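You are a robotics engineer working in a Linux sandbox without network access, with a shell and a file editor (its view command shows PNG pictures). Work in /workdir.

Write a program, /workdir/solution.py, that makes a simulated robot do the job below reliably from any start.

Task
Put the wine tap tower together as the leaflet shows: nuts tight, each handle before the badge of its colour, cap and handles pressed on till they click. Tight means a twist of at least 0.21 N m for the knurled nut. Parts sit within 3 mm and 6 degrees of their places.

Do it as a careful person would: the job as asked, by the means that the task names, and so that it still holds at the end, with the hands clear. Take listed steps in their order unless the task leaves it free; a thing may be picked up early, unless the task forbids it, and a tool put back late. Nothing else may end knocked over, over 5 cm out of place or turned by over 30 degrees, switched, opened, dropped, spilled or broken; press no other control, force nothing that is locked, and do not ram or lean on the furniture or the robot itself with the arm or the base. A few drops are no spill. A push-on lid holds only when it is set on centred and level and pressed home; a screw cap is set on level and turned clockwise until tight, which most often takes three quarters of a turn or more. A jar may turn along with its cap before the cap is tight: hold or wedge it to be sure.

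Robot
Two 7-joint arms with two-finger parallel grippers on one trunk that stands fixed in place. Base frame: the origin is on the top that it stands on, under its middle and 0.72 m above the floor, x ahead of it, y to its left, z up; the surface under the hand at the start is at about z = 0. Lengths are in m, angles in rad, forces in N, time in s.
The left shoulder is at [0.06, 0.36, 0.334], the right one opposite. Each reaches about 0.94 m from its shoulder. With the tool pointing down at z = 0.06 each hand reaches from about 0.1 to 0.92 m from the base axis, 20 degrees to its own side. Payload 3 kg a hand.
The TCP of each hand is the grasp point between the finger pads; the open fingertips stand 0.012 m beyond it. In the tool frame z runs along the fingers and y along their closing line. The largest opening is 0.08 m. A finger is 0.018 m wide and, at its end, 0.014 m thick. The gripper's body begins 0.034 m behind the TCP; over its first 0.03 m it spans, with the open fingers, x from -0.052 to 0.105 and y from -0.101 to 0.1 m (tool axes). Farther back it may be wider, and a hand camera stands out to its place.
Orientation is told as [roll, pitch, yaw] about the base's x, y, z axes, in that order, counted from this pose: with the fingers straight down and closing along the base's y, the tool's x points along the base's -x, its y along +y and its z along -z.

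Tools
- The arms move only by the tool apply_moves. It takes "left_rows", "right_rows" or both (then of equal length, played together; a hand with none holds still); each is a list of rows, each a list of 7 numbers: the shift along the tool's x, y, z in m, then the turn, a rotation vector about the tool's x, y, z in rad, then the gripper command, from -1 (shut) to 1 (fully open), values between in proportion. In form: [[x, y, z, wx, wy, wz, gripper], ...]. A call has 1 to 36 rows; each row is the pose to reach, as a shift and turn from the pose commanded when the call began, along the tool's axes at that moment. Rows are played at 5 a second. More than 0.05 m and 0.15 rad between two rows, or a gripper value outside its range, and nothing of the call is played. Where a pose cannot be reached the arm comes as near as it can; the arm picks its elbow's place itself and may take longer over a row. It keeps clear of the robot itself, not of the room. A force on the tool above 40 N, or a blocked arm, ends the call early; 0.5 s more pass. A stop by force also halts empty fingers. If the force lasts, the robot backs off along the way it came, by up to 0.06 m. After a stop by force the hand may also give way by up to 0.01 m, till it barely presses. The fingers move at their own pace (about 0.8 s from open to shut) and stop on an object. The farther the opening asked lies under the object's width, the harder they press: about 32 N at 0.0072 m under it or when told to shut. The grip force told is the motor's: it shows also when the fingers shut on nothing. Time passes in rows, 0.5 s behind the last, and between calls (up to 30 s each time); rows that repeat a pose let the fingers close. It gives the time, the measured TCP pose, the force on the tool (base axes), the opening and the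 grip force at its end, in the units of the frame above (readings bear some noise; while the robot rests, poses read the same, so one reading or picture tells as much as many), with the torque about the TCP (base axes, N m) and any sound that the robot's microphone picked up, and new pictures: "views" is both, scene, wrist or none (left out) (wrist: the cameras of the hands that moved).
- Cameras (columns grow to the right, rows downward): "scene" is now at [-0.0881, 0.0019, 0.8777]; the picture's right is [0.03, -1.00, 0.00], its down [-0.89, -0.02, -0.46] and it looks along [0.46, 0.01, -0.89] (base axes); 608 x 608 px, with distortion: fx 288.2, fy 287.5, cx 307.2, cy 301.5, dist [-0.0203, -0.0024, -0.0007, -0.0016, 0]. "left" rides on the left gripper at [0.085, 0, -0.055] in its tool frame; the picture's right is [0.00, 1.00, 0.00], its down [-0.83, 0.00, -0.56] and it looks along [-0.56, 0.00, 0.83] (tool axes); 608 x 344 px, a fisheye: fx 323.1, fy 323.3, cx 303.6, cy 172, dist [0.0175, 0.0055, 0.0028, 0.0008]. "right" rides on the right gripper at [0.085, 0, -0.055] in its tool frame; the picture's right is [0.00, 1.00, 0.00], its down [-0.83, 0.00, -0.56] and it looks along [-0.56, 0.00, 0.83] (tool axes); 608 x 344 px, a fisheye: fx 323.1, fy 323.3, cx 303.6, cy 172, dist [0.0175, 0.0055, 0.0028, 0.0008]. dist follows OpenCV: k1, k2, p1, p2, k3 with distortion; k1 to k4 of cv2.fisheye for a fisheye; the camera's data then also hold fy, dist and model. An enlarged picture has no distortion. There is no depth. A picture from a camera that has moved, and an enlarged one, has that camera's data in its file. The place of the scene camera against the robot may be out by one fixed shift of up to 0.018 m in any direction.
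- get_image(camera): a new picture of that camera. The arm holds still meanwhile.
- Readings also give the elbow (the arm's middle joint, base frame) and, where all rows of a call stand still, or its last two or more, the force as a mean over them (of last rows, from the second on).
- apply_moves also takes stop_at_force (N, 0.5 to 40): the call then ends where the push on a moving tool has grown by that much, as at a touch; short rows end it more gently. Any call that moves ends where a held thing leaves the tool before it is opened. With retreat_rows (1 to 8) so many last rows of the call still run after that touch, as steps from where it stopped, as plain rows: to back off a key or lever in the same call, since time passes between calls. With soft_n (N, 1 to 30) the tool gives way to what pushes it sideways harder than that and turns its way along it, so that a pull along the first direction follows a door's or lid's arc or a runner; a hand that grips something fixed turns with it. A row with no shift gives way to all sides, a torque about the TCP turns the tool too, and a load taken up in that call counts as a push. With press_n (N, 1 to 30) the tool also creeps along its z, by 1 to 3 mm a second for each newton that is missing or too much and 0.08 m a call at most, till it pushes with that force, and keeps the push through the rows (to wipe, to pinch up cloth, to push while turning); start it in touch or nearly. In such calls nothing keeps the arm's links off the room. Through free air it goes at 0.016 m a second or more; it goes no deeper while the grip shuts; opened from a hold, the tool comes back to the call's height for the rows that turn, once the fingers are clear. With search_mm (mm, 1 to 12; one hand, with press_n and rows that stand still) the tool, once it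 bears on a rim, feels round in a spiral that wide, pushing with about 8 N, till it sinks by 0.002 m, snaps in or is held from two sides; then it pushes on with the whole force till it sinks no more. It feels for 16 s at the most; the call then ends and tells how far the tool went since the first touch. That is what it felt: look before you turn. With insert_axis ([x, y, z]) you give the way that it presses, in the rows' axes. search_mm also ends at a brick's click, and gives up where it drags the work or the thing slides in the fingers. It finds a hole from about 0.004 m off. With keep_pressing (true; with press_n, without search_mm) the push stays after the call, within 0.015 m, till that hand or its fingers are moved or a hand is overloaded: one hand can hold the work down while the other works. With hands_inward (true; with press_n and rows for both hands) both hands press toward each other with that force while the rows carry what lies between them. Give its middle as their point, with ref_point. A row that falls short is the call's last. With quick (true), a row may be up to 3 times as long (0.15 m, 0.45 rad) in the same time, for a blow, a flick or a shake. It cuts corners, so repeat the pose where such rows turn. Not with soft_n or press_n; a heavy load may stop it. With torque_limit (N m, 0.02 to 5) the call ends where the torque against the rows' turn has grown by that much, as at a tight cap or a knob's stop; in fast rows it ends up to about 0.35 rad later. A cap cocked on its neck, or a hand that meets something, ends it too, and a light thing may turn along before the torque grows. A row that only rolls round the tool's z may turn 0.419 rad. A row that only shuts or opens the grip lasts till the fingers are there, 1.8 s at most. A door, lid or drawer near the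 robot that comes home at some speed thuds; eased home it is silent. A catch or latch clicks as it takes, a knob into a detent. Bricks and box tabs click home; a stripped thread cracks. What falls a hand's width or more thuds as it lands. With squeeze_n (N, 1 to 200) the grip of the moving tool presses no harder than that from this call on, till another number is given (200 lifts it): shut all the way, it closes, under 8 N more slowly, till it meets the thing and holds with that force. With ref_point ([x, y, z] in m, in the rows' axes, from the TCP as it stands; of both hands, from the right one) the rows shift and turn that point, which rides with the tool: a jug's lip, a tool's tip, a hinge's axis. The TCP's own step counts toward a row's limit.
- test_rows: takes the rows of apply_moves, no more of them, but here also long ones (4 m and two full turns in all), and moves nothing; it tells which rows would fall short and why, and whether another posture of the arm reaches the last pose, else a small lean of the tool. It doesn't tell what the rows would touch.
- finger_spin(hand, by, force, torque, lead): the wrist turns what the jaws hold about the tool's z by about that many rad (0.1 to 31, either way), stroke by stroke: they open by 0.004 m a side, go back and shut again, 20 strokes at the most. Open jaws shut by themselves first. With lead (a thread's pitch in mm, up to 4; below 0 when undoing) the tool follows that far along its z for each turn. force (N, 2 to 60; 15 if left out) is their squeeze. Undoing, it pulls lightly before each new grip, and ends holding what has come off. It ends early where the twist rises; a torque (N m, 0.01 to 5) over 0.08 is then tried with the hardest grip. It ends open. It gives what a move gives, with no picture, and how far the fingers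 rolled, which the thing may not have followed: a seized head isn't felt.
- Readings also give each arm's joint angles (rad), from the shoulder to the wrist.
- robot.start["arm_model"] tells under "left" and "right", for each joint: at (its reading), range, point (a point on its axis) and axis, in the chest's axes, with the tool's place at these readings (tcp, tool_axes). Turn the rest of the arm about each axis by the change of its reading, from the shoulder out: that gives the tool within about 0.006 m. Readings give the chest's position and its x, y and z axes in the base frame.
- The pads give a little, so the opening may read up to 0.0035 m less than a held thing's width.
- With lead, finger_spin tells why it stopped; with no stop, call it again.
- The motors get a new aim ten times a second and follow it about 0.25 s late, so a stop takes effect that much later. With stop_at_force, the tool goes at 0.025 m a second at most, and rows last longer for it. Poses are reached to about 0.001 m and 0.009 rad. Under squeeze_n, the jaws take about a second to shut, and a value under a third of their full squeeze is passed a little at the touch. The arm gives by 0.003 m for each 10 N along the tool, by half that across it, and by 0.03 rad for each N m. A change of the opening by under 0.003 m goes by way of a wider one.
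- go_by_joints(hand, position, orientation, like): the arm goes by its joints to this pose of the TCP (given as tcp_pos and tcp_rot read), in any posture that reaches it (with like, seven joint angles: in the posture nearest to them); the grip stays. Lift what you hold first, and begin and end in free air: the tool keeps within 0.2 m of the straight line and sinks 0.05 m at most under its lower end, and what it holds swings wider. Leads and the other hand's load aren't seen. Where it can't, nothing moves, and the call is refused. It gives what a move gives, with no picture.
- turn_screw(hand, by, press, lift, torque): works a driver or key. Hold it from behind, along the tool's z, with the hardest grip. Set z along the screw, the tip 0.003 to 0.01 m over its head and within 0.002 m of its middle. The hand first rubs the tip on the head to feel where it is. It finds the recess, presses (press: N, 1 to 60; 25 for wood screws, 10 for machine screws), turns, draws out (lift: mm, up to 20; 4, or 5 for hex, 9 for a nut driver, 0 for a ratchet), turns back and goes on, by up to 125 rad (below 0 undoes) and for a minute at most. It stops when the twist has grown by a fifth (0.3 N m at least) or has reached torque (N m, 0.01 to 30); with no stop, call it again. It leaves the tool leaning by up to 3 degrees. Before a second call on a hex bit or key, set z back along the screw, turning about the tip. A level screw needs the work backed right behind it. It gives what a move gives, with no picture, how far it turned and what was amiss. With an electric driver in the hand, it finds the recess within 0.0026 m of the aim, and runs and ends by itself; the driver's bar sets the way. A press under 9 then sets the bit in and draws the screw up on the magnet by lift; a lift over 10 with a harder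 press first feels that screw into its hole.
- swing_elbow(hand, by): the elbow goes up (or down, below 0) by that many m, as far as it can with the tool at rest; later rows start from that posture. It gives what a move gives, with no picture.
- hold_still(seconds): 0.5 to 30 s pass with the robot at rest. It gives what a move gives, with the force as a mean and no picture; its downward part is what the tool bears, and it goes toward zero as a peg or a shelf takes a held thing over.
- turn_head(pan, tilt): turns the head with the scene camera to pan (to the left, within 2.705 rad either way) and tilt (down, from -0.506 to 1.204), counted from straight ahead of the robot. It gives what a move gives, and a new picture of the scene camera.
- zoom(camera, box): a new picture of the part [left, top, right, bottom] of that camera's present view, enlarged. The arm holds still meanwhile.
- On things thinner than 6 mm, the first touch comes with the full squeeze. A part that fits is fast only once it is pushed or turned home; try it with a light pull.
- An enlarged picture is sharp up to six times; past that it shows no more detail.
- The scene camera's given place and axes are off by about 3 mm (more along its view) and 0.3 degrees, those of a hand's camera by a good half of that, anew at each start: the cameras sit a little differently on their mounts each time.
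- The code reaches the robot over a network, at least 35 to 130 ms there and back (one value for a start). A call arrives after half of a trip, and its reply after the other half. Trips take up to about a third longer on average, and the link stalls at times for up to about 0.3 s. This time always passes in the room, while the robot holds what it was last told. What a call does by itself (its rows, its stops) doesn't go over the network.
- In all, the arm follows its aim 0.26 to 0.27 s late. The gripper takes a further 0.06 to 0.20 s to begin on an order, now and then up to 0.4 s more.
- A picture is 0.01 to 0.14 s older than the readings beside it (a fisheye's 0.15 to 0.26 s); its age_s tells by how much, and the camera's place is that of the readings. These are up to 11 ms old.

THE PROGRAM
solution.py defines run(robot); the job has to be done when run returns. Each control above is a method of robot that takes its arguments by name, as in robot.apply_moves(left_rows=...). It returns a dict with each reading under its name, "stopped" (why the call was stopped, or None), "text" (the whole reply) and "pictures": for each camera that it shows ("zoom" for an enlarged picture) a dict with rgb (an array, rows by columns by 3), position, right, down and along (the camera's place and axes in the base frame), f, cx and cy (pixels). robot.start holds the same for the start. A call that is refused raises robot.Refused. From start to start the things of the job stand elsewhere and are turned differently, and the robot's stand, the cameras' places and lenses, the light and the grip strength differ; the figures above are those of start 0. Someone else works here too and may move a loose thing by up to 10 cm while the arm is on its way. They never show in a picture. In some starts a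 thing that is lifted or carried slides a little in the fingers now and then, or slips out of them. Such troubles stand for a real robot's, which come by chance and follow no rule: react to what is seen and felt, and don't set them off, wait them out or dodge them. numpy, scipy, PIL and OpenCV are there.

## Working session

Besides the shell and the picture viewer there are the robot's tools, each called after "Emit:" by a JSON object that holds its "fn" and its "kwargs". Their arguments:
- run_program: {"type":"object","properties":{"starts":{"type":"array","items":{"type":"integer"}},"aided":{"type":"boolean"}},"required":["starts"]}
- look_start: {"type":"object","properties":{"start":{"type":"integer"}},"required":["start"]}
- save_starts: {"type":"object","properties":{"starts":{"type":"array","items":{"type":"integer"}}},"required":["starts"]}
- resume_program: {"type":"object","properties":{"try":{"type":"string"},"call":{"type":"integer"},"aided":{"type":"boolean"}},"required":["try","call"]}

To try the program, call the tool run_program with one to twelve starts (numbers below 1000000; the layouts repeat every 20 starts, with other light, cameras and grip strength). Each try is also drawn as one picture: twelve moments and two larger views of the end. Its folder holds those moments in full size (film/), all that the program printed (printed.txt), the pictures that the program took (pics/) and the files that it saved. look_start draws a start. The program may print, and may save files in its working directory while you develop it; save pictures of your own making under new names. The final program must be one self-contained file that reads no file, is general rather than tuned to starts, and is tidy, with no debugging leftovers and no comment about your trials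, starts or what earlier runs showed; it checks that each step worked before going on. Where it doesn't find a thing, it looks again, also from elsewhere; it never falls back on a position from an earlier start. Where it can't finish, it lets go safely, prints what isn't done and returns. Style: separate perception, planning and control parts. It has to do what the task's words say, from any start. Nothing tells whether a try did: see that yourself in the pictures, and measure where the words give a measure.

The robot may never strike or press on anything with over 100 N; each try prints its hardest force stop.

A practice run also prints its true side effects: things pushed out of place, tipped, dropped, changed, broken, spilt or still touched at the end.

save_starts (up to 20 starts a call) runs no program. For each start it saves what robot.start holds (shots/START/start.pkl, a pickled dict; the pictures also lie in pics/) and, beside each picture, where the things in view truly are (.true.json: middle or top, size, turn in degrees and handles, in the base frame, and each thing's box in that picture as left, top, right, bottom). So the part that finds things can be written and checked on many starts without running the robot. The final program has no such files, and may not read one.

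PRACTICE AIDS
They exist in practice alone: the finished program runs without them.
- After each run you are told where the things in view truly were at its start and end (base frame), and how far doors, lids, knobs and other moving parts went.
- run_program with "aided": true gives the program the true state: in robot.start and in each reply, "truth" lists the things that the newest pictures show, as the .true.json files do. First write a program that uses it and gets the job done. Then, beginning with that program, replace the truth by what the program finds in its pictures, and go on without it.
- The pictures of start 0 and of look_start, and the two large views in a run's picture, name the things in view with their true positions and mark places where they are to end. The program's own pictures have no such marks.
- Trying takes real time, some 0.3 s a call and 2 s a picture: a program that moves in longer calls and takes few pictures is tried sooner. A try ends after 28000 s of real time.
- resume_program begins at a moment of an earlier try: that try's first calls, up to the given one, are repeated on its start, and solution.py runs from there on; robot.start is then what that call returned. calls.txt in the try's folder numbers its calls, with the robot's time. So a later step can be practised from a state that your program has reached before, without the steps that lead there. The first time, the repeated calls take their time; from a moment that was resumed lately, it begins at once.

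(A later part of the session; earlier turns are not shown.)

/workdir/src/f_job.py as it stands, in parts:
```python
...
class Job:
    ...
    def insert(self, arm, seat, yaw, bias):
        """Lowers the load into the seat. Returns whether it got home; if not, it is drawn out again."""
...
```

```bash
cd /workdir; cat dev/hook.py; cat dev/kin.py; cat dev/build.sh; ls runs | tail -12; nproc; free -g
```

```text
# ---- dev hook
import time as _time, pickle as _pickle, traceback as _tb
np.set_printoptions(precision=4, suppress=True, linewidth=200)
_S = dict(n=0, link=None, job=None, log=[])
def _p(*a):
    l=_S['link']; print(f"[{_S['n']:4d} {l.readings['clock'] if l else 0:6.1f}]", *a)
def _mm(v): return np.round(np.asarray(v)*1000,1).tolist()
def _truth(body):
    tr=_S['link'].readings.get('truth') or []
    c=[t for t in tr if body.kind.name.split()[-1] in t['name']]
    if not c: return ''
    t=min(c,key=lambda t:np.linalg.norm(np.array(t['centre'])-body.middle))
    return f" | err {_mm(body.middle-t['centre'])} ttilt {t.get('tilt')}"
def _b(body): return 'None' if body is None else f"{body.kind.name} {_mm(body.middle)} tilt {math.degrees(body.tilt):.1f} sc {body.score:.2f}"+_truth(body)
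def _draw(v,bodies,tag):
    im=v.rgb.copy()
    for b,col in zip(bodies,[(0,255,255)]*99 if tag in('survey',) else [(255,0,0),(0,255,255)]):
        if b is None: continue
        pts,n=v.outline(b)
        for u in v.pixel(pts): cv2.circle(im,tuple(int(round(x*8)) for x in u),8,col,-1,cv2.LINE_AA,3)
    cv2.imwrite(f"d{_S['n']:04d}_{tag}.jpg",im[...,::-1])
def _wrap(owner,name,after=None,before=None):
    f=getattr(owner,name) if not isinstance(owner,dict) else owner[name]
    def g(*a,**k):
        if before: before(*a,**k)
        t=_time.process_time(); r=f(*a,**k)
        if after: after(r,_time.process_time()-t,*a,**k)
        return r
    if isinstance(owner,dict): owner[name]=g
    else: setattr(owner,name,g)
def _call_after(r,dt,link,name,**k):
    _S['n']+=1;_S['link']=link
    for l in r.get('text','').splitlines():
        if l.startswith('heard') or 'out of reach' in l or (l.startswith('stopped') and 'by as much' not in l and 'torque grew' not in l and 'it sank' not in l): _p('   >',l[:170])
_wrap(Link,'call',_call_after)
_tr=Arm.can_follow
def _cf(arm,goals):
    poses=[pose for a,b in zip([arm.pose,*goals],goals) for pose in between(a,b,1.0,0.8)]
    rb=arm.link.robot;f=rb.test_rows;out={}
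    class R:
        def __getattr__(s,n): return getattr(rb,n)
        def test_rows(s,**k): out['r']=f(**k); return out['r']
    arm.link.robot=R()
    try: ok=_tr(arm,goals)
    finally: arm.link.robot=rb
    _S['n']+=1
    if not ok: _p('   test:',out['r']['text'][:200].replace('\n',' '),len(poses),np.round(goals[-1],3))
    return ok
Arm.can_follow=_cf
def _save(tag,*a):
    def flat(x):
        if isinstance(x,Body): return ('B',x.kind.name,x.foot,x.axis,x.sunk,x.score)
        if isinstance(x,View):
            arm=_S['job'].active
            return ('V',cv2.imencode('.png',x.rgb)[1],x.focus,x.centre,x.eye,x.axes,arm.position,arm.axes,arm.width)
        if isinstance(x,list): return [flat(y) for y in x]
        return x
    _pickle.dump([flat(x) for x in a]+[_S['link'].readings.get('truth')],open(f"k{_S['n']:04d}_{tag}.pkl",'wb'))
G=globals()
_wrap(G,'calibrate',lambda r,dt,*a:_p('calib',_mm(r[0]),_mm(r[1].foot)))
_wrap(G,'find_again',lambda r,dt,b,v:(_p('  again',_b(r),'moved',r and _mm(r.middle-b.middle)),_draw(v,[b,r],'again'),_save('again',b,v,r)))
_wrap(G,'find_mounted',lambda r,dt,b,v:(_p('  mounted',_b(r),'d',_mm(r.foot-b.foot)),_draw(v,[b,r],'mounted'),_save('mounted',b,v,r)))
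_wrap(G,'find_in_hand',lambda r,dt,b,v,p,ax,bias:(_p('  inhand',_b(r),'d',_mm(r.foot-b.foot)),_draw(v,[b,r],'inhand'),_save('inhand',b,v,r)))
def _fp(r,dt,views,kinds,fallen):
    if kinds: _draw(views[0],r,'survey'); _save('survey'+'F'*fallen,list(views),list(r))
_wrap(G,'find_parts',_fp)
def _sv(r,dt,job,spot,fallen=()):
    _p('survey',_mm(spot),f'{dt:.1f}s')
    for b in job.world.loose:
        if level_gap(b.middle,spot)<0.2: _p('     ',_b(b))
_wrap(Job,'survey',_sv)
_wrap(Job,'choose',lambda r,dt,job,seat:_p('choose',r.hand,r.part.kind.name,np.round(r.grasp,3),f'cost {r.cost:.2f} yaw {r.seat_yaw:.2f} {dt:.1f}s',np.round(job.arms[r.hand].reading('joint angles'),1)))
_wrap(Job,'measure_tower',lambda r,dt,job:_p('tower',[_mm(t.foot) for t in job.tower.taps],_mm(job.tower.column.foot),job.tower.colours))
def _feel(r,dt,arm,goals,**k):
    if r or arm.load is not None and k.get('force',3)<5: _p('  feel',r,'tcp',_mm(arm.position),'foot',arm.load and _mm(arm.carried.foot),'F',arm.reading('contact_force'),'w',arm.width)
_wrap(Arm,'feel',_feel)
_wrap(Arm,'press',lambda r,dt,arm,f,**k:_p('  press',f,k,'foot',arm.load and _mm(arm.carried.foot),'F',arm.reading('contact_force')))
def _roll(r,dt,arm,a,s,torque_limit=None):
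    t=torque_limit
    if t is None: return
    _S['turned']=_S.get('turned',0)+r[0]
    if r[1] or s<0.1: _p(f"  roll {r[0]:.2f} {r[1]} lim {t:.2f} total {_S['turned']:.1f} T {arm.reading('wrist_torque')[2]}",[(t['centre'][2],t['yaw']) for t in arm.link.readings.get('truth') or [] if 'nut' in t['name'] and level_gap(t['centre'],arm.position)<0.02])
_wrap(Arm,'roll',_roll)
_wrap(G,'stroke_range',lambda r,dt,*a:(_S.update(turned=0),_p('  strokes',np.round(r,2))))
_wrap(Job,'__init__',lambda r,dt,job,robot:_S.update(job=job,link=job.link))
_rows=Arm.rows
def _rows2(arm,poses): _S['goal']=poses[-1]; _S['np']=len(poses); return _rows(arm,poses)
Arm.rows=_rows2
def _play_before(arm,rows,**k): _S['t0']=arm.link.readings['clock']
def _play_after(r,dt,arm,rows,**k):
    g=_S.pop('goal',None)
    if g is None and _S.get('missed') is not None: _p('     then',_mm((arm.pose-_S['missed'])[:3]))
    _S['missed']=None
    if g is not None and not r:
        m=arm.pose-g; T=arm.link.readings['clock']-_S['t0']
        if np.linalg.norm(m[:3])>0.007 or np.linalg.norm(m[3:])>0.03: _S['missed']=g; _p('   miss',arm.name,_mm(m[:3]),np.round(m[3:],3),'goal',np.round(g,3),f'rows {len(rows)} T {T:.1f}',np.round(arm.reading('joint angles'),2))
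_wrap(Arm,'play',_play_after,_play_before)
_cf0=Arm.can_follow
def _cf1(arm,goals):
    r=_cf0(arm,goals); _S.pop('goal',None); return r
Arm.can_follow=_cf1
_run=run
def run(robot):
    try: _run(robot)
    except SystemExit: pass
    except Exception: print(''.join(l for l in _tb.format_exc().splitlines(True) if '~~' not in l and '^^' not in l and 'in g' not in l and '_time.process' not in l)[-1200:])
    _p('END cpu',round(_time.process_time()))
    print('\n'*400,' '*3000)
import numpy as np
from scipy.spatial.transform import Rotation as Rot
def axrot(a,t):
    K=np.array([[0,-a[2],a[1]],[a[2],0,-a[0]],[-a[1],a[0],0]])
    return np.eye(3)+np.sin(t)*K+(1-np.cos(t))*K@K
class Kin:
    def __init__(s,m,chest=(0,0,0.334)):
        s.at=np.array(m['at']);s.rng=np.array(m['range']);s.pt=np.array(m['point'])+chest
        s.ax=np.array(m['axis']);s.ax/=np.linalg.norm(s.ax,axis=1)[:,None]
        s.tcp=np.array(m['tcp'])+chest;s.R=np.array(m['tool_axes']).T
    def fk(s,q):
        R=np.eye(3);t=np.zeros(3);P=[];A=[]
        for i in range(7):
            P.append(R@s.pt[i]+t);A.append(R@s.ax[i])
            r=axrot(s.ax[i],q[i]-s.at[i]); t=t+R@(s.pt[i]-r@s.pt[i]); R=R@r
        return R@s.tcp+t,R@s.R,np.array(P),np.array(A)
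    def ik(s,p,R,q0,it=80,margin=0.0):
        q=np.array(q0,float)
        for _ in range(it):
            x,Rx,P,A=s.fk(q)
            e=np.r_[p-x,0.3*Rot.from_matrix(R@Rx.T).as_rotvec()]
            if np.linalg.norm(e)<1e-5: break
            J=np.vstack([np.cross(A,x-P).T,0.3*A.T])
            free=np.ones(7,bool)
            for _ in range(3):
                Jf=J*free
                dq=Jf.T@np.linalg.solve(Jf@Jf.T+1e-4*np.eye(6),e)
                bad=((q<=s.rng[:,0]+margin+1e-9)&(dq<0))|((q>=s.rng[:,1]-margin-1e-9)&(dq>0))
                if not bad.any():break
                free&=~bad
            q=np.clip(q+dq*min(1,0.3/(abs(dq).max()+1e-9)),s.rng[:,0]+margin,s.rng[:,1]-margin)
        return q,np.linalg.norm(e)
#!/bin/bash
cd /workdir; cat src/[a-f]_*.py > solution.py; [ "$1" = final ] || cat dev/hook.py >> solution.py; python3 -m py_compile solution.py && wc -l solution.py
020_start39
021_start0
022_start0
023_start0
024_start0
025_start0
026_start1
026_start13
026_start2
026_start3
026_start5
026_start7
2
               total        used        free      shared  buff/cache   available
Mem:               3           0           3           0           0           3
Swap:              0           0           0
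```

```bash
cd /workdir; python3 - <<'E'
import pickle,numpy as np
np.set_printoptions(precision=3,suppress=True,linewidth=200)
s=pickle.load(open('shots/0/start.pkl','rb'))
print(s.keys())
for h in ('left','right'):
    m=s['arm_model'][h]
    for k,v in m.items(): print(h,k,np.array(v))
print(s['text'][:1500])
E
ls runs/026_start7 | head; ls runs/026_start7/film; head -c 1500 runs/026_start7/calls.txt
```

```text
dict_keys(['stopped', 'text', 'clock', 'left_tcp_pos', 'left_tcp_rot', 'left_contact_force', 'left_wrist_torque', 'left_width', 'left_grasp_force', 'left_joint angles', 'left_elbow', 'right_tcp_pos', 'right_tcp_rot', 'right_contact_force', 'right_wrist_torque', 'right_width', 'right_grasp_force', 'right_joint angles', 'right_elbow', 'chest position', 'chest axes', 'head pan, tilt', 'pictures', 'arm_model'])
left at [ 0.101 -0.184  0.058  2.169  0.012  1.156  0.153]
left range [[-2.862  2.862]
 [-1.728  1.728]
 [-2.862  2.862]
 [ 0.105  3.037]
 [-2.862  2.862]
 [-0.576  3.124]
 [-3.648  2.077]]
left point [[0.06  0.36  0.   ]
 [0.06  0.36  0.   ]
 [0.002 0.366 0.311]
 [0.083 0.353 0.326]
 [0.463 0.293 0.247]
 [0.463 0.293 0.247]
 [0.549 0.28  0.14 ]]
left axis [[ 0.     0.    -1.   ]
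 [ 0.101  0.995  0.   ]
 [ 0.182 -0.018 -0.983]
 [ 0.157  0.988  0.011]
 [-0.905  0.139  0.403]
 [ 0.152  0.988  0.   ]
 [ 0.     0.     1.   ]]
left slides [False False False False False False False]
left tcp [0.549 0.28  0.04 ]
left tool_axes [[-1.  0.  0.]
 [ 0.  1.  0.]
 [ 0.  0. -1.]]
right at [ 0.26   0.167  0.094  1.648 -0.016  1.327  0.357]
right range [[-2.862  2.862]
 [-1.728  1.728]
 [-2.862  2.862]
 [ 0.105  3.037]
 [-2.862  2.862]
 [-0.576  3.124]
 [-3.648  2.077]]
right point [[ 0.06  -0.36   0.   ]
 [ 0.06  -0.36   0.   ]
 [ 0.111 -0.346  0.312]
 [ 0.187 -0.318  0.298]
 [ 0.555 -0.182  0.285]
 [ 0.555 -0.182  0.285]
 [ 0.638 -0.151  0.178]]
right axis [[ 0.     0.     1.   ]
 [-0.257  0.966  0.   ]
 [ 0.161  0.043  0.986]
 [-0.346  0.938  0.016]
 [ 0.909  0.339 -0.241]
 [-0.349  0.937  0.   ]
 [-0.     0.    -1.   ]]
right slides [False False False False False False False]
right tcp [ 0.638 -0.151  0.078]
right tool_axes [[-1.  0.  0.]
 [ 0.  1.  0.]
 [-0.  0. -1.]]
clock: 0.0
left_tcp_pos: [0.5493, 0.2799, 0.3736]
left_tcp_rot: [0.0, 0.0, 0.0]
left_contact_force: [-0.5, -0.1, 0.2]
left_wrist_torque: [-0.01, -0.01, 0.0]
left_width: 0.0801
left_grasp_force: 0.1
left_joint angles: [0.101, -0.185, 0.058, 2.169, 0.012, 1.155, 0.154]
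left_elbow: [0.0829, 0.3542, 0.659]
right_tcp_pos: [0.6378, -0.1514, 0.4121]
right_tcp_rot: [0.0, 0.0, 0.0]
right_contact_force: [0.2, -0.5, 0.3]
right_wrist_torque: [0.03, 0.0, 0.03]
right_width: 0.0801
right_grasp_force: 0.1
right_joint angles: [0.26, 0.168, 0.094, 1.648, -0.016, 1.326, 0.358]
right_elbow: [0.1864, -0.318, 0.6308]
chest position: [-0.0001, -0.0001, 0.334]
chest axes: [[1.0, 0.0, 0.0], [0.0, 1.0, 0.0], [0.0, 0.0, 1.0]]
head pan, tilt: [0.026, 1.093]
calls.txt
d0079_survey.jpg
d0089_survey.jpg
d0095_again.jpg
d0105_inhand.jpg
d0117_mounted.jpg
d0124_again.jpg
d0138_inhand.jpg
d0146_mounted.jpg
d0153_again.jpg
00_0s.png
01_16s.png
02_38s.png
03_54s.png
04_80s.png
05_96s.png
06_130s.png
07_156s.png
08_203s.png
09_243s.png
10_304s.png
11_358s.png
1 1.4 s apply_moves
2 3.4 s apply_moves
3 4.5 s apply_moves
4 7.9 s apply_moves
5 9.1 s turn_head
6 9.5 s zoom
7 15.9 s apply_moves
8 16.8 s apply_moves
9 18.0 s apply_moves
10 19.1 s apply_moves
11 19.2 s zoom
12 21.0 s apply_moves
13 22.1 s apply_moves
14 22.2 s zoom
15 23.7 s apply_moves
16 24.8 s apply_moves
17 24.9 s zoom
18 27.0 s apply_moves
19 28.0 s apply_moves
20 28.2 s zoom
21 30.5 s apply_moves
22 32.8 s apply_moves
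23 33.8 s apply_moves
24 34.0 s zoom
25 36.8 s apply_moves
26 37.9 s apply_moves
27 38.0 s zoom
28 43.0 s apply_moves
29 45.7 s apply_moves
30 48.3 s apply_moves
31 49.2 s apply_moves
32 52.8 s apply_moves
33 54.1 s apply_moves
34 55.1 s apply_moves
35 55.3 s zoom
36 56.9 s apply_moves
37 58.0 s apply_moves
38 58.1 s zoom
39 60.3 s apply_moves
40 61.4 s apply_moves
41 61.6 s zoom
42 63.7 s apply_moves
43 64.7 s apply_moves
44 64.9 s zoom
45 67.1 s apply_moves
46 69.4 s apply_moves
47 70.5 s apply_moves
48 70.6 s zoom
49 73.6 s apply_moves
50 74.7 s apply_moves
51 74.8 s zoom
52 79.6 s apply_moves
53 82.4 s apply_moves
54 85.4 s apply_moves
55 86.3 s apply_moves
56 89.8 s apply_moves
57 90.6 s apply_moves
58 91.7 s apply_moves
59 91.8 s zoom
60 93.2 s apply_moves
61 94.3 s apply_moves
62 94.4 s zoom
63 95.9 s apply_moves
64 97.0 s apply_moves
65 97.1 s zoom
66 100.8 s apply_moves
67 101.6 s apply_moves
68 101.7 s zoom
69 105.8 s zoom
70 109.6 s zoom
71 114.8 s apply_moves
72 115.0 s test_rows
73 117.5 s apply_moves
74 118.5 s apply_moves
75 118.7 s zoom
```

```bash
cd /workdir; for s in 3 7 13 5; do echo == $s; grep -E "choose|blocked|meet|done:|Trouble|miss" runs/026_start$s/printed.txt | cut -c1-210 | head -24; done
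```

```text
== 3
[  86  142.0] choose left cap [ 0.401 -0.25   0.046 -0.4    0.2  ] cost 0.68 yaw -0.40 3.4s [-0.  -0.5  0.1  2.5  0.1  1.6  0. ]
[ 108  188.4]    miss left [-0.4, 0.2, -7.6] [0. 0.] goal [ 0.434  0.05   0.307 -0.396  0.202] rows 5 T 1.6 [ 0.22 -0.04  0.45  2.17  0.08  1.21  0.24]
done: the cap
[ 112  190.3] choose left lever [0.344 0.344 0.056 0.    0.1  ] cost 0.35 yaw 0.00 6.7s [ 0.2 -0.1  0.4  2.2  0.1  1.2  0.2]
done: the lever of tap 1
[ 138  233.2] choose left washer [0.265 0.397 0.032 0.4   0.5  ] cost 0.98 yaw 0.00 3.4s [ 0.2 -0.6  0.4  2.7  0.3  1.1  0.3]
done: the washer of tap 1
[ 158  269.1] choose left nut [ 0.261 -0.187  0.031  0.    -0.2  ] cost 1.20 yaw 0.00 6.3s [ 0.2 -0.3  0.3  2.5  0.3  1.4  0.3]
done: the nut of tap 1
[ 231  399.4] choose left lever [0.344 0.397 0.056 0.    0.1  ] cost 0.47 yaw 0.00 5.1s [ 0.2 -0.7  0.4  2.8  0.3  1.   1.3]
done: the lever of tap 2
[ 254  441.1] choose left lever [0.344 0.449 0.056 0.    0.1  ] cost 0.61 yaw 0.00 3.9s [ 0.3 -0.4  0.4  2.6  0.3  1.   0.5]
done: the lever of tap 3
[ 279  488.9] choose right lever [ 0.344  0.293  0.056 -0.8   -0.2  ] cost 1.55 yaw -0.80 2.9s [-0.1 -0.4 -0.2  1.5 -0.1  2.  -0.3]
done: the lever of tap 4
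[ 305  530.3] choose right washer [0.302 0.335 0.022 0.2   0.1  ] cost 0.85 yaw 0.20 4.0s [-1.6  0.5  2.5  2.6 -0.6  1.1  2.1]
done: the washer of tap 2
[ 327  578.7]    test: right hand would fall short: row 4, 5, 6, 7, 8, 9 (row 4: the arm would meet the robot's body; short by 0.057 m and 0.593 rad; another posture of the arm reaches the last pose) 12 [ 0.336
[ 328  578.7]    test: right hand would fall short: row 4, 5, 6, 7, 8, 9 (row 4: the arm would meet the robot's body; short by 0.057 m and 0.593 rad; another posture of the arm reaches the last pose) 11 [ 0.335
[ 329  578.7]    test: right hand would fall short: row 4, 5, 6, 7 (row 4: the arm would meet the other arm; short by 0.062 m and 0.0 rad; another posture of the arm reaches the last pose) 10 [0.333 0.006 0.217
[ 330  578.7]    test: right hand would fall short: row 4, 5, 6, 7 (row 4: the arm would meet the other arm; short by 0.062 m and 0.0 rad; another posture of the arm reaches the last pose) 9 [0.334 0.005 0.217 
[ 331  578.7] choose right washer [0.264 0.293 0.03  1.195 0.4  ] cost 1.04 yaw 0.60 5.9s [-0.9 -0.2  1.9  2.2  0.3  1.   0.6]
[ 338  596.3]    test: right hand would fall short: row 5, 6, 7, 8 (row 5: the arm would meet the other arm; short by 0.123 m and 0.0 rad; another posture of the arm reaches the last pose) 10 [ 0.334  0.006  0.
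[ 339  596.3]    test: right hand would fall short: row 5, 6, 7, 8 (row 5: the arm would meet the other arm; short by 0.123 m and 0.0 rad; another posture of the arm reaches the last pose) 10 [ 0.334  0.006  0.
== 7
[  90  138.2] choose right cap [ 0.402 -0.25   0.045  0.     0.2  ] cost 0.52 yaw 0.00 3.6s [ 0.  -0.4  0.1  2.5  0.1  1.5  0.1]
[ 114  183.3]    miss right [0.0, 0.6, -9.5] [-0. -0.] goal [0.434 0.05  0.308 0.005 0.197] rows 5 T 1.6 [0.33 0.15 0.48 1.97 0.08 1.18 0.77]
done: the cap
[ 118  185.3] choose right lever [0.344 0.345 0.059 0.    0.1  ] cost 0.47 yaw 0.00 6.1s [0.3 0.1 0.5 2.  0.1 1.2 0.8]
done: the lever of tap 1
[ 147  234.1] choose right washer [0.264 0.345 0.032 0.    0.1  ] cost 0.57 yaw 0.00 4.0s [ 0.6  0.3  0.5  1.9 -0.1  1.1  1.1]
[ 157  254.2]    > stopped in row 1 (right hand): the arm was blocked (forearm on something outside); the commanded pose is now the measured one
[ 162  263.6]    > stopped in row 5 (right hand): the arm was blocked (upper arm on something outside); the commanded pose is now the measured one
  the right arm did not get through: stopped in row 5 (right hand): the arm was blocked (upper arm on something outside); the commanded pose is now the measured one
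[ 163  263.6] choose right washer [0.302 0.359 0.023 0.    0.   ] cost 0.71 yaw 0.00 2.4s [-0.9  1.4  2.5  2.  -0.8  2.2  1.5]
done: the washer of tap 1
[ 196  318.8]    > stopped in row 7 (right hand): the arm was blocked (upper arm on something outside); the commanded pose is now the measured one
  the right arm did not get through: stopped in row 7 (right hand): the arm was blocked (upper arm on something outside); the commanded pose is now the measured one
[ 197  326.5]    > stopped in row 2 (right hand): the arm was blocked (upper arm on something outside); the commanded pose is now the measured one
  the right arm did not get through: stopped in row 2 (right hand): the arm was blocked (upper arm on something outside); the commanded pose is now the measured one
[ 198  333.7]    > stopped in row 2 (right hand): the arm was blocked (upper arm on something outside); the commanded pose is now the measured one
  the right arm did not get through: stopped in row 2 (right hand): the arm was blocked (upper arm on something outside); the commanded pose is now the measured one
[ 199  341.0]    > stopped in row 2 (right hand): the arm was blocked (upper arm on something outside); the commanded pose is now the measured one
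  the right arm did not get through: stopped in row 2 (right hand): the arm was blocked (upper arm on something outside); the commanded pose is now the measured one
[ 200  350.2]    > stopped in row 2 (right hand): the arm was blocked (upper arm on something outside); the commanded pose is now the measured one
  the right arm did not get through: stopped in row 2 (right hand): the arm was blocked (upper arm on something outside); the commanded pose is now the measured one
[ 201  358.3]    > stopped in row 2 (right hand): the arm was blocked (upper arm on something outside); the commanded pose is now the measured one
  the right arm did not get through: stopped in row 2 (right hand): the arm was blocked (upper arm on something outside); the commanded pose is now the measured one
    raise Trouble(f"the {seat.kind.name} could not be put on")
== 13
[  63   95.2]    miss left [-5.0, -6.7, 3.2] [-0.002 -0.003] goal [0.4  0.48 0.68 0.   0.  ] rows 13 T 3.7 [-0.07 -0.42 -0.16  1.56 -0.08  2.   -0.25]
[  86  129.4] choose right cap [ 0.402 -0.25   0.046  0.     0.2  ] cost 0.52 yaw 0.00 4.0s [ 0.1 -0.4 -0.   2.5  0.   1.5  0.1]
[ 113  178.6]    miss right [-0.7, 0.8, -7.7] [0. 0.] goal [0.435 0.05  0.308 0.011 0.195] rows 5 T 1.6 [0.46 0.14 0.34 1.96 0.1  1.19 0.75]
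done: the cap
[ 117  180.4] choose right lever [0.344 0.344 0.059 0.    0.1  ] cost 0.47 yaw 0.00 5.7s [0.5 0.1 0.3 2.  0.1 1.2 0.7]
[ 136  219.6] choose left lever [0.343 0.396 0.058 0.    0.1  ] cost 0.70 yaw 0.00 4.2s [-0.  -0.4 -0.2  1.6 -0.1  2.  -0.3]
done: the lever of tap 1
[ 164  266.4] choose left washer [0.265 0.343 0.034 0.    0.5  ] cost 0.83 yaw 0.00 3.3s [ 0.3 -0.6  0.2  2.7  0.2  1.1  0.4]
done: the washer of tap 1
[ 186  299.7] choose left nut [ 0.243 -0.193  0.03  -0.6    0.1  ] cost 0.88 yaw -0.60 6.2s [ 0.3 -0.3  0.1  2.5  0.2  1.4  0.3]
done: the nut of tap 1
[ 270  461.9] choose left lever [0.342 0.447 0.061 0.    0.1  ] cost 0.52 yaw 0.00 3.3s [ 0.2 -0.7  0.4  2.8  0.3  1.   0.9]
done: the lever of tap 2
[ 302  512.9] choose right lever [ 0.344  0.292  0.058 -0.8   -0.2  ] cost 1.48 yaw -0.80 2.9s [ 0.4 -0.5 -0.4  1.6 -0.2  2.  -0.1]
done: the lever of tap 3
[ 334  558.8]    > stopped in row 8 (right hand): the arm was blocked (forearm on something outside); the commanded pose is now the measured one
  the right arm did not get through: stopped in row 8 (right hand): the arm was blocked (forearm on something outside); the commanded pose is now the measured one
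[ 335  560.6]    > stopped in row 3 (right hand): the arm was blocked (forearm on something outside); the commanded pose is now the measured one
  the right arm did not get through: stopped in row 3 (right hand): the arm was blocked (forearm on something outside); the commanded pose is now the measured one
[ 336  562.5]    > stopped in row 3 (right hand): the arm was blocked (forearm on something outside); the commanded pose is now the measured one
  the right arm did not get through: stopped in row 3 (right hand): the arm was blocked (forearm on something outside); the commanded pose is now the measured one
[ 337  564.7]    > stopped in row 3 (right hand): the arm was blocked (forearm on something outside); the commanded pose is now the measured one
  the right arm did not get through: stopped in row 3 (right hand): the arm was blocked (forearm on something outside); the commanded pose is now the measured one
[ 338  567.8]    > stopped in row 4 (right hand): the arm was blocked; the commanded pose is now the measured one
== 5
[  86  131.5] choose right cap [ 0.402 -0.25   0.045  0.     0.2  ] cost 0.52 yaw 0.00 3.6s [ 0.1 -0.4 -0.   2.5  0.   1.5  0.1]
[ 108  172.6]    miss right [-1.1, -0.2, -8.1] [-0.002  0.007] goal [0.434 0.05  0.307 0.005 0.194] rows 5 T 1.7 [0.4  0.14 0.4  1.97 0.1  1.19 0.76]
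done: the cap
[ 112  174.5] choose right lever [0.344 0.343 0.057 0.    0.1  ] cost 0.47 yaw 0.00 5.9s [0.4 0.1 0.4 2.  0.1 1.2 0.8]
done: the lever of tap 1
[ 141  217.8] choose right washer [0.264 0.292 0.029 0.8   0.1  ] cost 0.69 yaw 0.20 3.9s [ 0.6  0.3  0.5  1.9 -0.   1.1  1.1]
done: the washer of tap 1
[ 175  277.5] choose left nut [ 0.248 -0.298  0.03  -0.4    0.   ] cost 1.47 yaw -0.40 6.2s [-0.1 -0.4 -0.2  1.6 -0.1  2.  -0.3]
done: the nut of tap 1
[ 254  412.6] choose left lever [0.345 0.395 0.057 0.    0.1  ] cost 0.47 yaw 0.00 4.6s [-0.1 -0.8  0.7  2.8  0.6  1.1  1.1]
done: the lever of tap 2
[ 280  465.5] choose left lever [0.345 0.448 0.056 0.    0.1  ] cost 0.61 yaw 0.00 3.1s [-0.1 -0.6  0.8  2.6  0.5  1.1  0.4]
done: the lever of tap 3
[ 312  539.1]    test: right hand would fall short: row 2, 3, 4, 5, 6, 7, 8 (row 2: the arm would meet the other arm; short by 0.009 m and 0.0 rad; another posture of the arm reaches the last pose) 11 [ 0.333 -
[ 313  539.1]    test: right hand would fall short: row 2, 3, 4, 5, 6, 7, 8 (row 2: the arm would meet the other arm; short by 0.009 m and 0.0 rad; another posture of the arm reaches the last pose) 11 [ 0.333 -
[ 314  539.1]    test: right hand would fall short: row 3, 4, 5, 6 (row 3: the arm would meet the other arm; short by 0.11 m and 0.0 rad; another posture of the arm reaches the last pose) 9 [ 0.333 -0.082  0.23
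[ 315  539.1]    test: right hand would fall short: row 3, 4, 5, 6 (row 3: the arm would meet the other arm; short by 0.11 m and 0.0 rad; another posture of the arm reaches the last pose) 9 [ 0.333 -0.082  0.23
[ 316  539.1]    test: right hand would fall short: row 3, 4, 5, 6, 7 (row 3: the arm would meet the other arm; short by 0.147 m and 0.0 rad; another posture of the arm reaches the last pose) 9 [ 0.333 -0.082  
[ 317  539.1]    test: right hand would fall short: row 3, 4, 5, 6, 7 (row 3: the arm would meet the other arm; short by 0.147 m and 0.0 rad; another posture of the arm reaches the last pose) 9 [ 0.333 -0.082  
[ 318  539.1] choose right lever [ 0.343  0.292  0.058 -0.6   -0.3  ] cost 1.69 yaw -0.60 8.1s [ 0.2 -0.4 -0.4  1.5 -0.2  2.  -0.2]
[ 417  742.0]    test: right hand would fall short: row 7, 8, 9 (row 7: the arm would meet the other arm; short by 0.009 m and 0.0 rad; another posture of the arm reaches the last pose) 11 [ 0.333 -0.082  0.232
[ 418  742.0]    test: right hand would fall short: row 7, 8, 9 (row 7: the arm would meet the other arm; short by 0.009 m and 0.0 rad; another posture of the arm reaches the last pose) 11 [ 0.333 -0.082  0.232
[ 419  742.0] choose right lever [ 0.345  0.29   0.058 -0.8   -0.3  ] cost 1.67 yaw -0.80 4.8s [ 0.9 -0.6 -0.6  1.5 -0.4  2.1  0.1]
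[ 433  767.2]    > right hand out of reach, approached as far as the arm can: row 2 (row 2: the arm would meet the other arm; short by 0.03 m and 0.0 rad)
```

```bash
cd /workdir; cat > dev/e16.py <<'E'
import math, numpy as np, cv2
from scipy.spatial.transform import Rotation
np.set_printoptions(precision=3, suppress=True, linewidth=200)
UP=np.array([0,0,1.])
def unit(v): return v/np.linalg.norm(v,axis=-1,keepdims=True)
def dot(a,b): return (a*b).sum(-1,keepdims=True)
def tool_axes(pose):
    cy, sy, cp, sp = math.cos(pose[3]), math.sin(pose[3]), math.cos(pose[4]), math.sin(pose[4])
    return np.array([[-cy * cp, -sy, -cy * sp], [-sy * cp, cy, -sy * sp], [sp, 0, -cp]])
def swung(v,axis,angle): return np.cos(angle)*v+np.sin(angle)*np.cross(axis,v)
class Reach:
    UPPER,FORE,ELBOW,WRIST,HAND=0.316,0.384,0.0825,0.088,0.207
    def __init__(s,model,chest):
        s.shoulder=np.array(model['point'][1])+chest; s.limits=np.array(model['range'])
        s.signs=np.where(np.arange(7)%2,1,np.sign(model['axis'][0][2]))
    def postures(s,pose,swings):
        axes=tool_axes(pose); along=axes[:,2]; end=pose[:3]-s.HAND*along
        hinge=swung(unit(np.cross(along,s.shoulder-end)),along,swings[:,None])
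        aside=np.cross(hinge,along)
        back=s.shoulder-end-s.WRIST*aside; d=np.linalg.norm(back,axis=1,keepdims=True); back/=d
        U,F=math.hypot(s.UPPER,s.ELBOW),math.hypot(s.FORE,s.ELBOW)
        with np.errstate(invalid='ignore'):
            a=np.arccos((d*d+F*F-U*U)/(2*d*F))+math.atan2(s.ELBOW,s.FORE)
            b=np.arccos((d*d+U*U-F*F)/(2*d*U))+math.atan2(s.ELBOW,s.UPPER)
            up,out=-dot(back,along),dot(back,aside)
            bend=np.arctan2(out,up)-np.arccos(np.cos(a)/np.hypot(up,out))
        fore=swung(along,hinge,-bend)
        elbow=unit(np.cross(-fore,back))*-1
        upper=swung(-back,elbow,-b)
        sh=unit(np.cross(UP,upper)+1e-6*elbow); sh*=np.sign(dot(sh,elbow))
        D=np.stack(np.broadcast_arrays([0,1,0],UP,sh,upper,elbow,fore,hinge,along,axes[:,1]),axis=1)
        q=np.arctan2(dot(np.cross(D[:,:-2],D[:,2:]),D[:,1:-1]),dot(D[:,:-2],D[:,2:]))[...,0]*s.signs
        mid=s.limits.mean(1)
        return mid+(q-mid+math.pi)%(2*math.pi)-math.pi
    def fk(s,q):
        D=[np.array([0,1.,0]),UP]
        for a in (q*s.signs).T: D.append(swung(D[-2],D[-1],a[:,None]))
        _,_,_,upper,elbow,fore,hinge,along,across=D
        E=s.shoulder+s.UPPER*upper+s.ELBOW*np.cross(elbow,upper)
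        W=E+s.FORE*fore-s.ELBOW*np.cross(elbow,fore)
        end=W-s.WRIST*np.cross(hinge,along)
        return dict(E=E,W=W,end=end,tcp=end+s.HAND*along,R=np.stack([np.cross(across,along),across,along],-1),D=D)
def run(robot):
    import pickle
    st=robot.start; R={h:Reach(st['arm_model'][h],np.array(st['chest position'])) for h in ('left','right')}
    last=st; log=[]
    def go(h,pose,swing,pic=False):
        nonlocal last
        pose=np.array(pose,float); q=R[h].postures(pose,np.array([swing]))[0]
        e=Rotation.from_matrix(tool_axes(pose)@np.diag([-1.,1,-1])).as_euler('xyz')
        q0=np.array(last[h+'_joint angles'])
        try: r=robot.go_by_joints(hand=h,position=pose[:3].tolist(),orientation=e.tolist(),like=q.tolist())
        except robot.Refused as x: print('REFUSED',h,pose,swing,q,x); return
        qq=np.array(r[h+'_joint angles']); f=R[h].fk(qq[None])
        print(h,pose,swing,'T %.2f'%(r['clock']-last['clock']),'dq %.2f'%abs(q-q0).max(),'q',qq,'qerr %.3f'%abs(qq-q).max(),'perr',(np.array(r[h+'_tcp_pos'])-pose[:3])*1000,'rot',np.array(r[h+'_tcp_rot'])-e,'fk',(f['tcp'][0]-r[h+'_tcp_pos'])*1000,r['stopped'])
        if not log: print(r['text'][:300])
        log.append(1); last=r
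        if pic:
            p=robot.get_image(camera='scene'); last=p if 'clock' in p else last
            pickle.dump((p['pictures']['scene'],{k:r[k+'_joint angles'] for k in R}),open(f'p{len(log)}.pkl','wb'))
    def rows(h,dz,n):
        nonlocal last
        r=robot.apply_moves(**{h+'_rows':[[0,0,dz*(i+1)/n,0,0,0,1] for i in range(n)]},views='none'); last=r
        print('  rows',dz,np.array(r[h+'_joint angles']),r['stopped'])
    go('left',[0.40,0.48,0.68,0,0],0.)
    go('right',[0.40,-0.48,0.68,0,0],0.)
    go('left',[0.334,0.182,0.45,0,0],0.)
    go('left',[0.334,0.182,0.33,0,0],0.,True)
    go('left',[0.334,0.182,0.32,0,0],0.)
    go('left',[0.334,0.182,0.32,0,0],0.5,True)
    go('left',[0.334,0.182,0.32,0,0],-0.5,True)
    rows('left',-0.04,4); rows('left',0.04,4)
    go('left',[0.334,-0.082,0.33,0.5,0.2],0.,True)
    go('left',[0.30,0.33,0.33,-0.7,0.0],0.5)
    go('left',[0.30,0.35,0.20,0,0.0],0.7,True)
    rows('left',0.06,6); rows('left',-0.06,6)
    go('left',[0.30,0.35,0.33,0,0.0],0.5)
    go('left',[0.40,0.48,0.68,0,0],0.)
    go('right',[0.334,0.182,0.35,0,0],0.,True)
    go('right',[0.334,0.182,0.35,2.5,0],0.)
    go('right',[0.30,-0.3,0.33,0,0.2],0.,True)
    go('right',[0.30,-0.3,0.2,0,0.2],-0.5,True)
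E
python3 - <<'E'
import sys; sys.path.insert(0,'/workdir/dev')
from e16 import *
import pickle
s=pickle.load(open('/workdir/shots/0/start.pkl','rb'))
for h in ('left','right'):
    R=Reach(s['arm_model'][h],np.array(s['chest position']))
    f=R.fk(np.array([s[h+'_joint angles']])); print(f['tcp'],s[h+'_tcp_pos'],f['E'],s[h+'_elbow'])
    pose=np.array([*s[h+'_tcp_pos'],0,0]); q=R.postures(pose,np.array([-0.3,0,0.3])); print(q,s[h+'_joint angles']); f=R.fk(q); print(f['tcp'],f['E'])
E
```

```text
[[0.55  0.28  0.374]] [0.5493, 0.2799, 0.3736] [[0.082 0.353 0.66 ]] [0.0829, 0.3542, 0.659]
[[-1.025 -0.415  1.062  2.154  0.383  1.223 -0.138]
 [ 0.162 -0.184 -0.     2.17   0.     1.156  0.162]
 [ 1.349 -0.415 -1.062  2.154 -0.383  1.223  0.462]] [0.101, -0.185, 0.058, 2.169, 0.012, 1.155, 0.154]
[[0.549 0.28  0.374]
 [0.549 0.28  0.374]
 [0.549 0.28  0.374]] [[0.074 0.245 0.639]
 [0.083 0.356 0.66 ]
 [0.11  0.464 0.639]]
[[ 0.638 -0.152  0.412]] [0.6378, -0.1514, 0.4121] [[ 0.187 -0.318  0.632]] [0.1864, -0.318, 0.6308]
[[-0.742  0.475  1.338  1.628 -0.468  1.414  0.647]
 [ 0.347  0.167  0.     1.648  0.     1.327  0.347]
 [ 1.435  0.475 -1.338  1.628  0.468  1.414  0.047]] [0.26, 0.168, 0.094, 1.648, -0.016, 1.326, 0.358]
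[[ 0.638 -0.151  0.412]
 [ 0.638 -0.151  0.412]
 [ 0.638 -0.151  0.412]] [[ 0.233 -0.41   0.606]
 [ 0.186 -0.315  0.632]
 [ 0.161 -0.211  0.606]]
```

```bash
cd /workdir; cp dev/e16.py solution.py
```

```text
(no output)
```

Emit:
{"fn": "run_program", "kwargs": {"starts": [0], "aided": true}}

```text
start 0: the program ran to its end; ended at 48 s after 27 calls; force stops 0; side effects: none; picture: runs/027_start0/film.png
truly, at the start (base frame, m): brass lever middle [0.344, 0.448, 0.038], turned -90.0 degrees; nylon washer middle [0.281, 0.437, 0.012], turned -94.0 degrees; brass lever middle [0.344, 0.396, 0.038], turned -90.0 degrees; nylon washer middle [0.284, 0.399, 0.012], turned -91.0 degrees; brass lever middle [0.344, 0.344, 0.038], turned -90.0 degrees; nylon washer middle [0.302, 0.331, 0.012], turned -107.0 degrees; brass lever middle [0.344, 0.292, 0.038], turned -90.0 degrees; nylon washer middle [0.264, 0.292, 0.02], turned -90.0 degrees; knurled nut middle [0.266, -0.184, 0.019], turned -88.0 degrees; green handle middle [0.324, -0.296, 0.048], turned -90.0 degrees; knurled nut middle [0.272, -0.242, 0.019], turned -94.0 degrees; yellow handle middle [0.324, -0.192, 0.048], turned -90.0 degrees; knurled nut middle [0.26, -0.293, 0.019], turned -84.0 degrees; pink handle middle [0.324, -0.348, 0.048], turned -90.0 degrees; knurled nut middle [0.272, -0.347, 0.019], turned -85.0 degrees; red handle middle [0.324, -0.244, 0.048], turned -90.0 degrees
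truly, at the end (base frame, m): brass lever middle [0.344, 0.448, 0.038], turned -90.0 degrees; nylon washer middle [0.281, 0.437, 0.012], turned -94.0 degrees; brass lever middle [0.344, 0.396, 0.038], turned -90.0 degrees; nylon washer middle [0.284, 0.399, 0.012], turned -91.0 degrees; brass lever middle [0.344, 0.344, 0.038], turned -90.0 degrees; nylon washer middle [0.302, 0.331, 0.012], turned -107.0 degrees; brass lever middle [0.344, 0.292, 0.038], turned -90.0 degrees; nylon washer middle [0.264, 0.292, 0.02], turned -90.0 degrees; knurled nut middle [0.266, -0.184, 0.019], turned -88.0 degrees; green handle middle [0.324, -0.296, 0.048], turned -90.0 degrees; knurled nut middle [0.272, -0.242, 0.019], turned -94.0 degrees; yellow handle middle [0.324, -0.192, 0.048], turned -90.0 degrees; knurled nut middle [0.26, -0.293, 0.019], turned -84.0 degrees; pink handle middle [0.324, -0.348, 0.048], turned -90.0 degrees; knurled nut middle [0.272, -0.347, 0.019], turned -85.0 degrees; red handle middle [0.324, -0.244, 0.048], turned -90.0 degrees
334 0.182 0.32  0.    0.   ] 0.5 T 2.10 dq 0.79 q [ 1.414 -0.953 -0.744  2.705 -0.611  1.293  1.112] qerr 0.049 perr [-0.4  0.3  0.3] rot [ 0.     0.    -0.002] fk [ 0.301 -0.263  0.36 ] None
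left [0.334 0.182 0.32  0.    0.   ] -0.5 T 3.50 dq 1.63 q [-0.202 -0.908  0.7    2.709  0.559  1.26   0.084] qerr 0.012 perr [-0.1 -0.3  0.4] rot [ 0.003  0.002 -0.004] fk [ 0.145  0.101 -0.245] None
  rows -0.04 [-0.206 -0.925  0.637  2.627  0.504  1.361  0.096] None
  rows 0.04 [-0.202 -0.904  0.698  2.707  0.557  1.258  0.082] None
left [ 0.334 -0.082  0.33   0.5    0.2  ] 0.0 T 4.60 dq 2.44 q [ 2.136 -0.166 -1.145  2.157  0.061  1.07   1.47 ] qerr 0.099 perr [0.4 0.1 0.2] rot [ 0.     0.004 -0.001] fk [ 0.272  0.459 -0.227] None
left [ 0.3   0.33  0.33 -0.7   0.  ] 0.5 T 3.20 dq 1.55 q [ 0.714 -1.203 -0.496  2.878 -0.461  1.438 -0.113] qerr 0.042 perr [ 0.4  0.1 -0.1] rot [-0.003  0.002 -0.002] fk [-0.03   0.163  0.251] None
REFUSED left [0.3  0.35 0.2  0.   0.  ] 0.7 [ 0.79  -1.274 -1.03   3.087 -1.017  1.302  0.741] it found no way there; nothing moved
  rows 0.06 [ 0.663 -1.173 -0.586  3.012 -0.562  1.281 -0.112] None
  rows -0.06 [ 0.712 -1.206 -0.494  2.883 -0.464  1.435 -0.112] None
left [0.3  0.35 0.33 0.   0.  ] 0.5 T 1.60 dq 0.65 q [ 0.618 -1.208 -0.483  2.885 -0.454  1.436  0.501] qerr 0.053 perr [-0.2  0.3 -0.5] rot [-0.002  0.     0.004] fk [ 0.372 -0.193  0.435] None
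left [0.4  0.48 0.68 0.   0.  ] 0.0 T 3.00 dq 1.33 q [-0.351 -0.396  0.007  1.553  0.003  1.986 -0.34 ] qerr 0.012 perr [-0.3  0.1  0.3] rot [0.    0.002 0.002] fk [-0.08   0.    -0.122] None
right [0.334 0.182 0.35  0.    0.   ] 0.0 T 3.80 dq 1.45 q [ 1.007  0.166  0.101  1.808 -0.016  1.166  1.112] qerr 0.101 perr [ 0.4 -0.3  0.3] rot [0.002 0.002 0.002] fk [-0.061  0.164  0.559] None
right [0.334 0.182 0.35  2.5   0.   ] 0.0 T 4.30 dq 2.51 q [ 1.101  0.168  0.002  1.806 -0.003  1.168 -1.391] qerr 0.006 perr [-0.3  0.2  0.2] rot [ 0.     0.003 -0.002] fk [ 0.648 -0.137 -0.264] None
right [ 0.3  -0.3   0.33  0.    0.2 ] 0.0 T 3.00 dq 1.64 q [ 0.29  -0.878 -0.07   2.786 -0.003  1.422  0.25 ] qerr 0.007 perr [-0.7 -0.2 -0.1] rot [ 0.001 -0.003  0.003] fk [ 0.179 -0.306  0.074] None
right [ 0.3 -0.3  0.2  0.   0.2] -0.5 T 2.90 dq 0.81 q [ 0.754 -0.826 -0.66   2.951 -0.445  1.155  0.574] qerr 0.224 perr [  6.4 -10.2  22.2] rot [-0.007  0.006 -0.023] fk [ 0.181 -0.196  0.213] stopped (right hand): the arm was blocked (forearm on something outside); the commanded pose is now the measured one
```

```bash
cd /workdir; head -16 runs/027_start0/printed.txt | cut -c1-250; cat > /tmp/ov.py <<'E'
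import sys,glob,pickle; sys.path.insert(0,'/workdir/dev')
from e16 import *
s=pickle.load(open('/workdir/shots/0/start.pkl','rb'))
R={h:Reach(s['arm_model'][h],np.array(s['chest position'])) for h in ('left','right')}
ims=[]
for f in sorted(glob.glob('/workdir/runs/027_start0/p*.pkl'),key=lambda f:int(f.split('/p')[-1][:-4])):
    p,q=pickle.load(open(f,'rb')); im=cv2.resize(p['rgb'],None,fx=1,fy=1); ims.append(im); print(f,q)
rows=[np.hstack(ims[i:i+3]) for i in (0,3)]
cv2.imwrite('/tmp/o.png',np.vstack(rows)[...,::-1])
E
python3 /tmp/ov.py
```

```text
left [0.4  0.48 0.68 0.   0.  ] 0.0 T 1.90 dq 0.83 q [-0.347 -0.4    0.003  1.557  0.003  1.981 -0.34 ] qerr 0.008 perr [-0.1  0.1  0.2] rot [ 0.    -0.003  0.   ] fk [-0.668  0.307  0.238] None
clock: 1.9
left_tcp_pos: [0.3999, 0.4801, 0.6802]
left_tcp_rot: [0.0, -0.003, 0.0]
left_contact_force: [0.1, -0.2, -0.2]
left_wrist_torque: [0.04, 0.03, 0.02]
left_width: 0.0801
left_grasp_force: 0.0
left_joint angles: [-0.347, -0.4, 0.003, 1.557, 0.003, 1.981, -0.34]
left_elbow: [0.0162, 0.3444, 0.
right [ 0.4  -0.48  0.68  0.    0.  ] 0.0 T 2.60 dq 0.70 q [-0.349 -0.394  0.009  1.555  0.003  1.984 -0.342] qerr 0.010 perr [ 0.9  0.7 -0.7] rot [0.002 0.002 0.002] fk [ 0.351  0.166 -0.485] None
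left [0.334 0.182 0.45  0.    0.   ] 0.0 T 2.30 dq 0.92 q [ 0.586 -0.742 -0.005  2.436 -0.005  1.447  0.583] qerr 0.010 perr [-0.3 -0.3  0.1] rot [0.002 0.    0.   ] fk [-0.256 -0.288  0.313] None
left [0.334 0.182 0.33  0.    0.   ] 0.0 T 1.30 dq 0.32 q [ 0.572 -0.709  0.003  2.724  0.003  1.127  0.574] qerr 0.004 perr [ 0.1 -0.2  0.1] rot [0. 0. 0.] fk [ 0.091  0.105 -0.101] None
left [0.334 0.182 0.32  0.    0.   ] 0.0 T 1.00 dq 0.03 q [ 0.571 -0.7    0.005  2.744  0.003  1.098  0.572] qerr 0.005 perr [ 0.2 -0.3  0.6] rot [0. 0. 0.] fk [-0.195  0.173 -0.37 ] None
left [0.334 0.182 0.32  0.    0.   ] 0.5 T 2.10 dq 0.79 q [ 1.414 -0.953 -0.744  2.705 -0.611  1.293  1.112] qerr 0.049 perr [-0.4  0.3  0.3] rot [ 0.     0.    -0.002] fk [ 0.301 -0.263  0.36 ] None
left [0.334 0.182 0.32  0.    0.   ] -0.5 T 3.50 dq 1.63 q [-0.202 -0.908  0.7    2.709  0.559  1.26   0.084] qerr 0.012 perr [-0.1 -0.3  0.4] rot [ 0.003  0.002 -0.004] fk [ 0.145  0.101 -0.245] None
/workdir/runs/027_start0/p4.pkl {'left': [0.572, -0.709, 0.003, 2.724, 0.003, 1.127, 0.574], 'right': [-0.351, -0.396, 0.007, 1.555, 0.003, 1.984, -0.342]}
/workdir/runs/027_start0/p6.pkl {'left': [1.414, -0.953, -0.744, 2.705, -0.611, 1.293, 1.112], 'right': [-0.349, -0.396, 0.007, 1.555, 0.003, 1.984, -0.342]}
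/workdir/runs/027_start0/p7.pkl {'left': [-0.202, -0.908, 0.7, 2.709, 0.559, 1.26, 0.084], 'right': [-0.349, -0.396, 0.007, 1.555, 0.003, 1.984, -0.342]}
/workdir/runs/027_start0/p8.pkl {'left': [2.136, -0.166, -1.145, 2.157, 0.061, 1.07, 1.47], 'right': [-0.349, -0.396, 0.007, 1.555, 0.003, 1.984, -0.342]}
/workdir/runs/027_start0/p12.pkl {'left': [-0.351, -0.396, 0.007, 1.553, 0.003, 1.986, -0.34], 'right': [1.007, 0.166, 0.101, 1.808, -0.016, 1.166, 1.112]}
/workdir/runs/027_start0/p14.pkl {'left': [-0.351, -0.396, 0.007, 1.553, 0.003, 1.986, -0.34], 'right': [0.29, -0.878, -0.07, 2.786, -0.003, 1.422, 0.25]}
/workdir/runs/027_start0/p15.pkl {'left': [-0.351, -0.396, 0.007, 1.553, 0.003, 1.986, -0.34], 'right': [0.754, -0.826, -0.66, 2.951, -0.445, 1.155, 0.574]}
```

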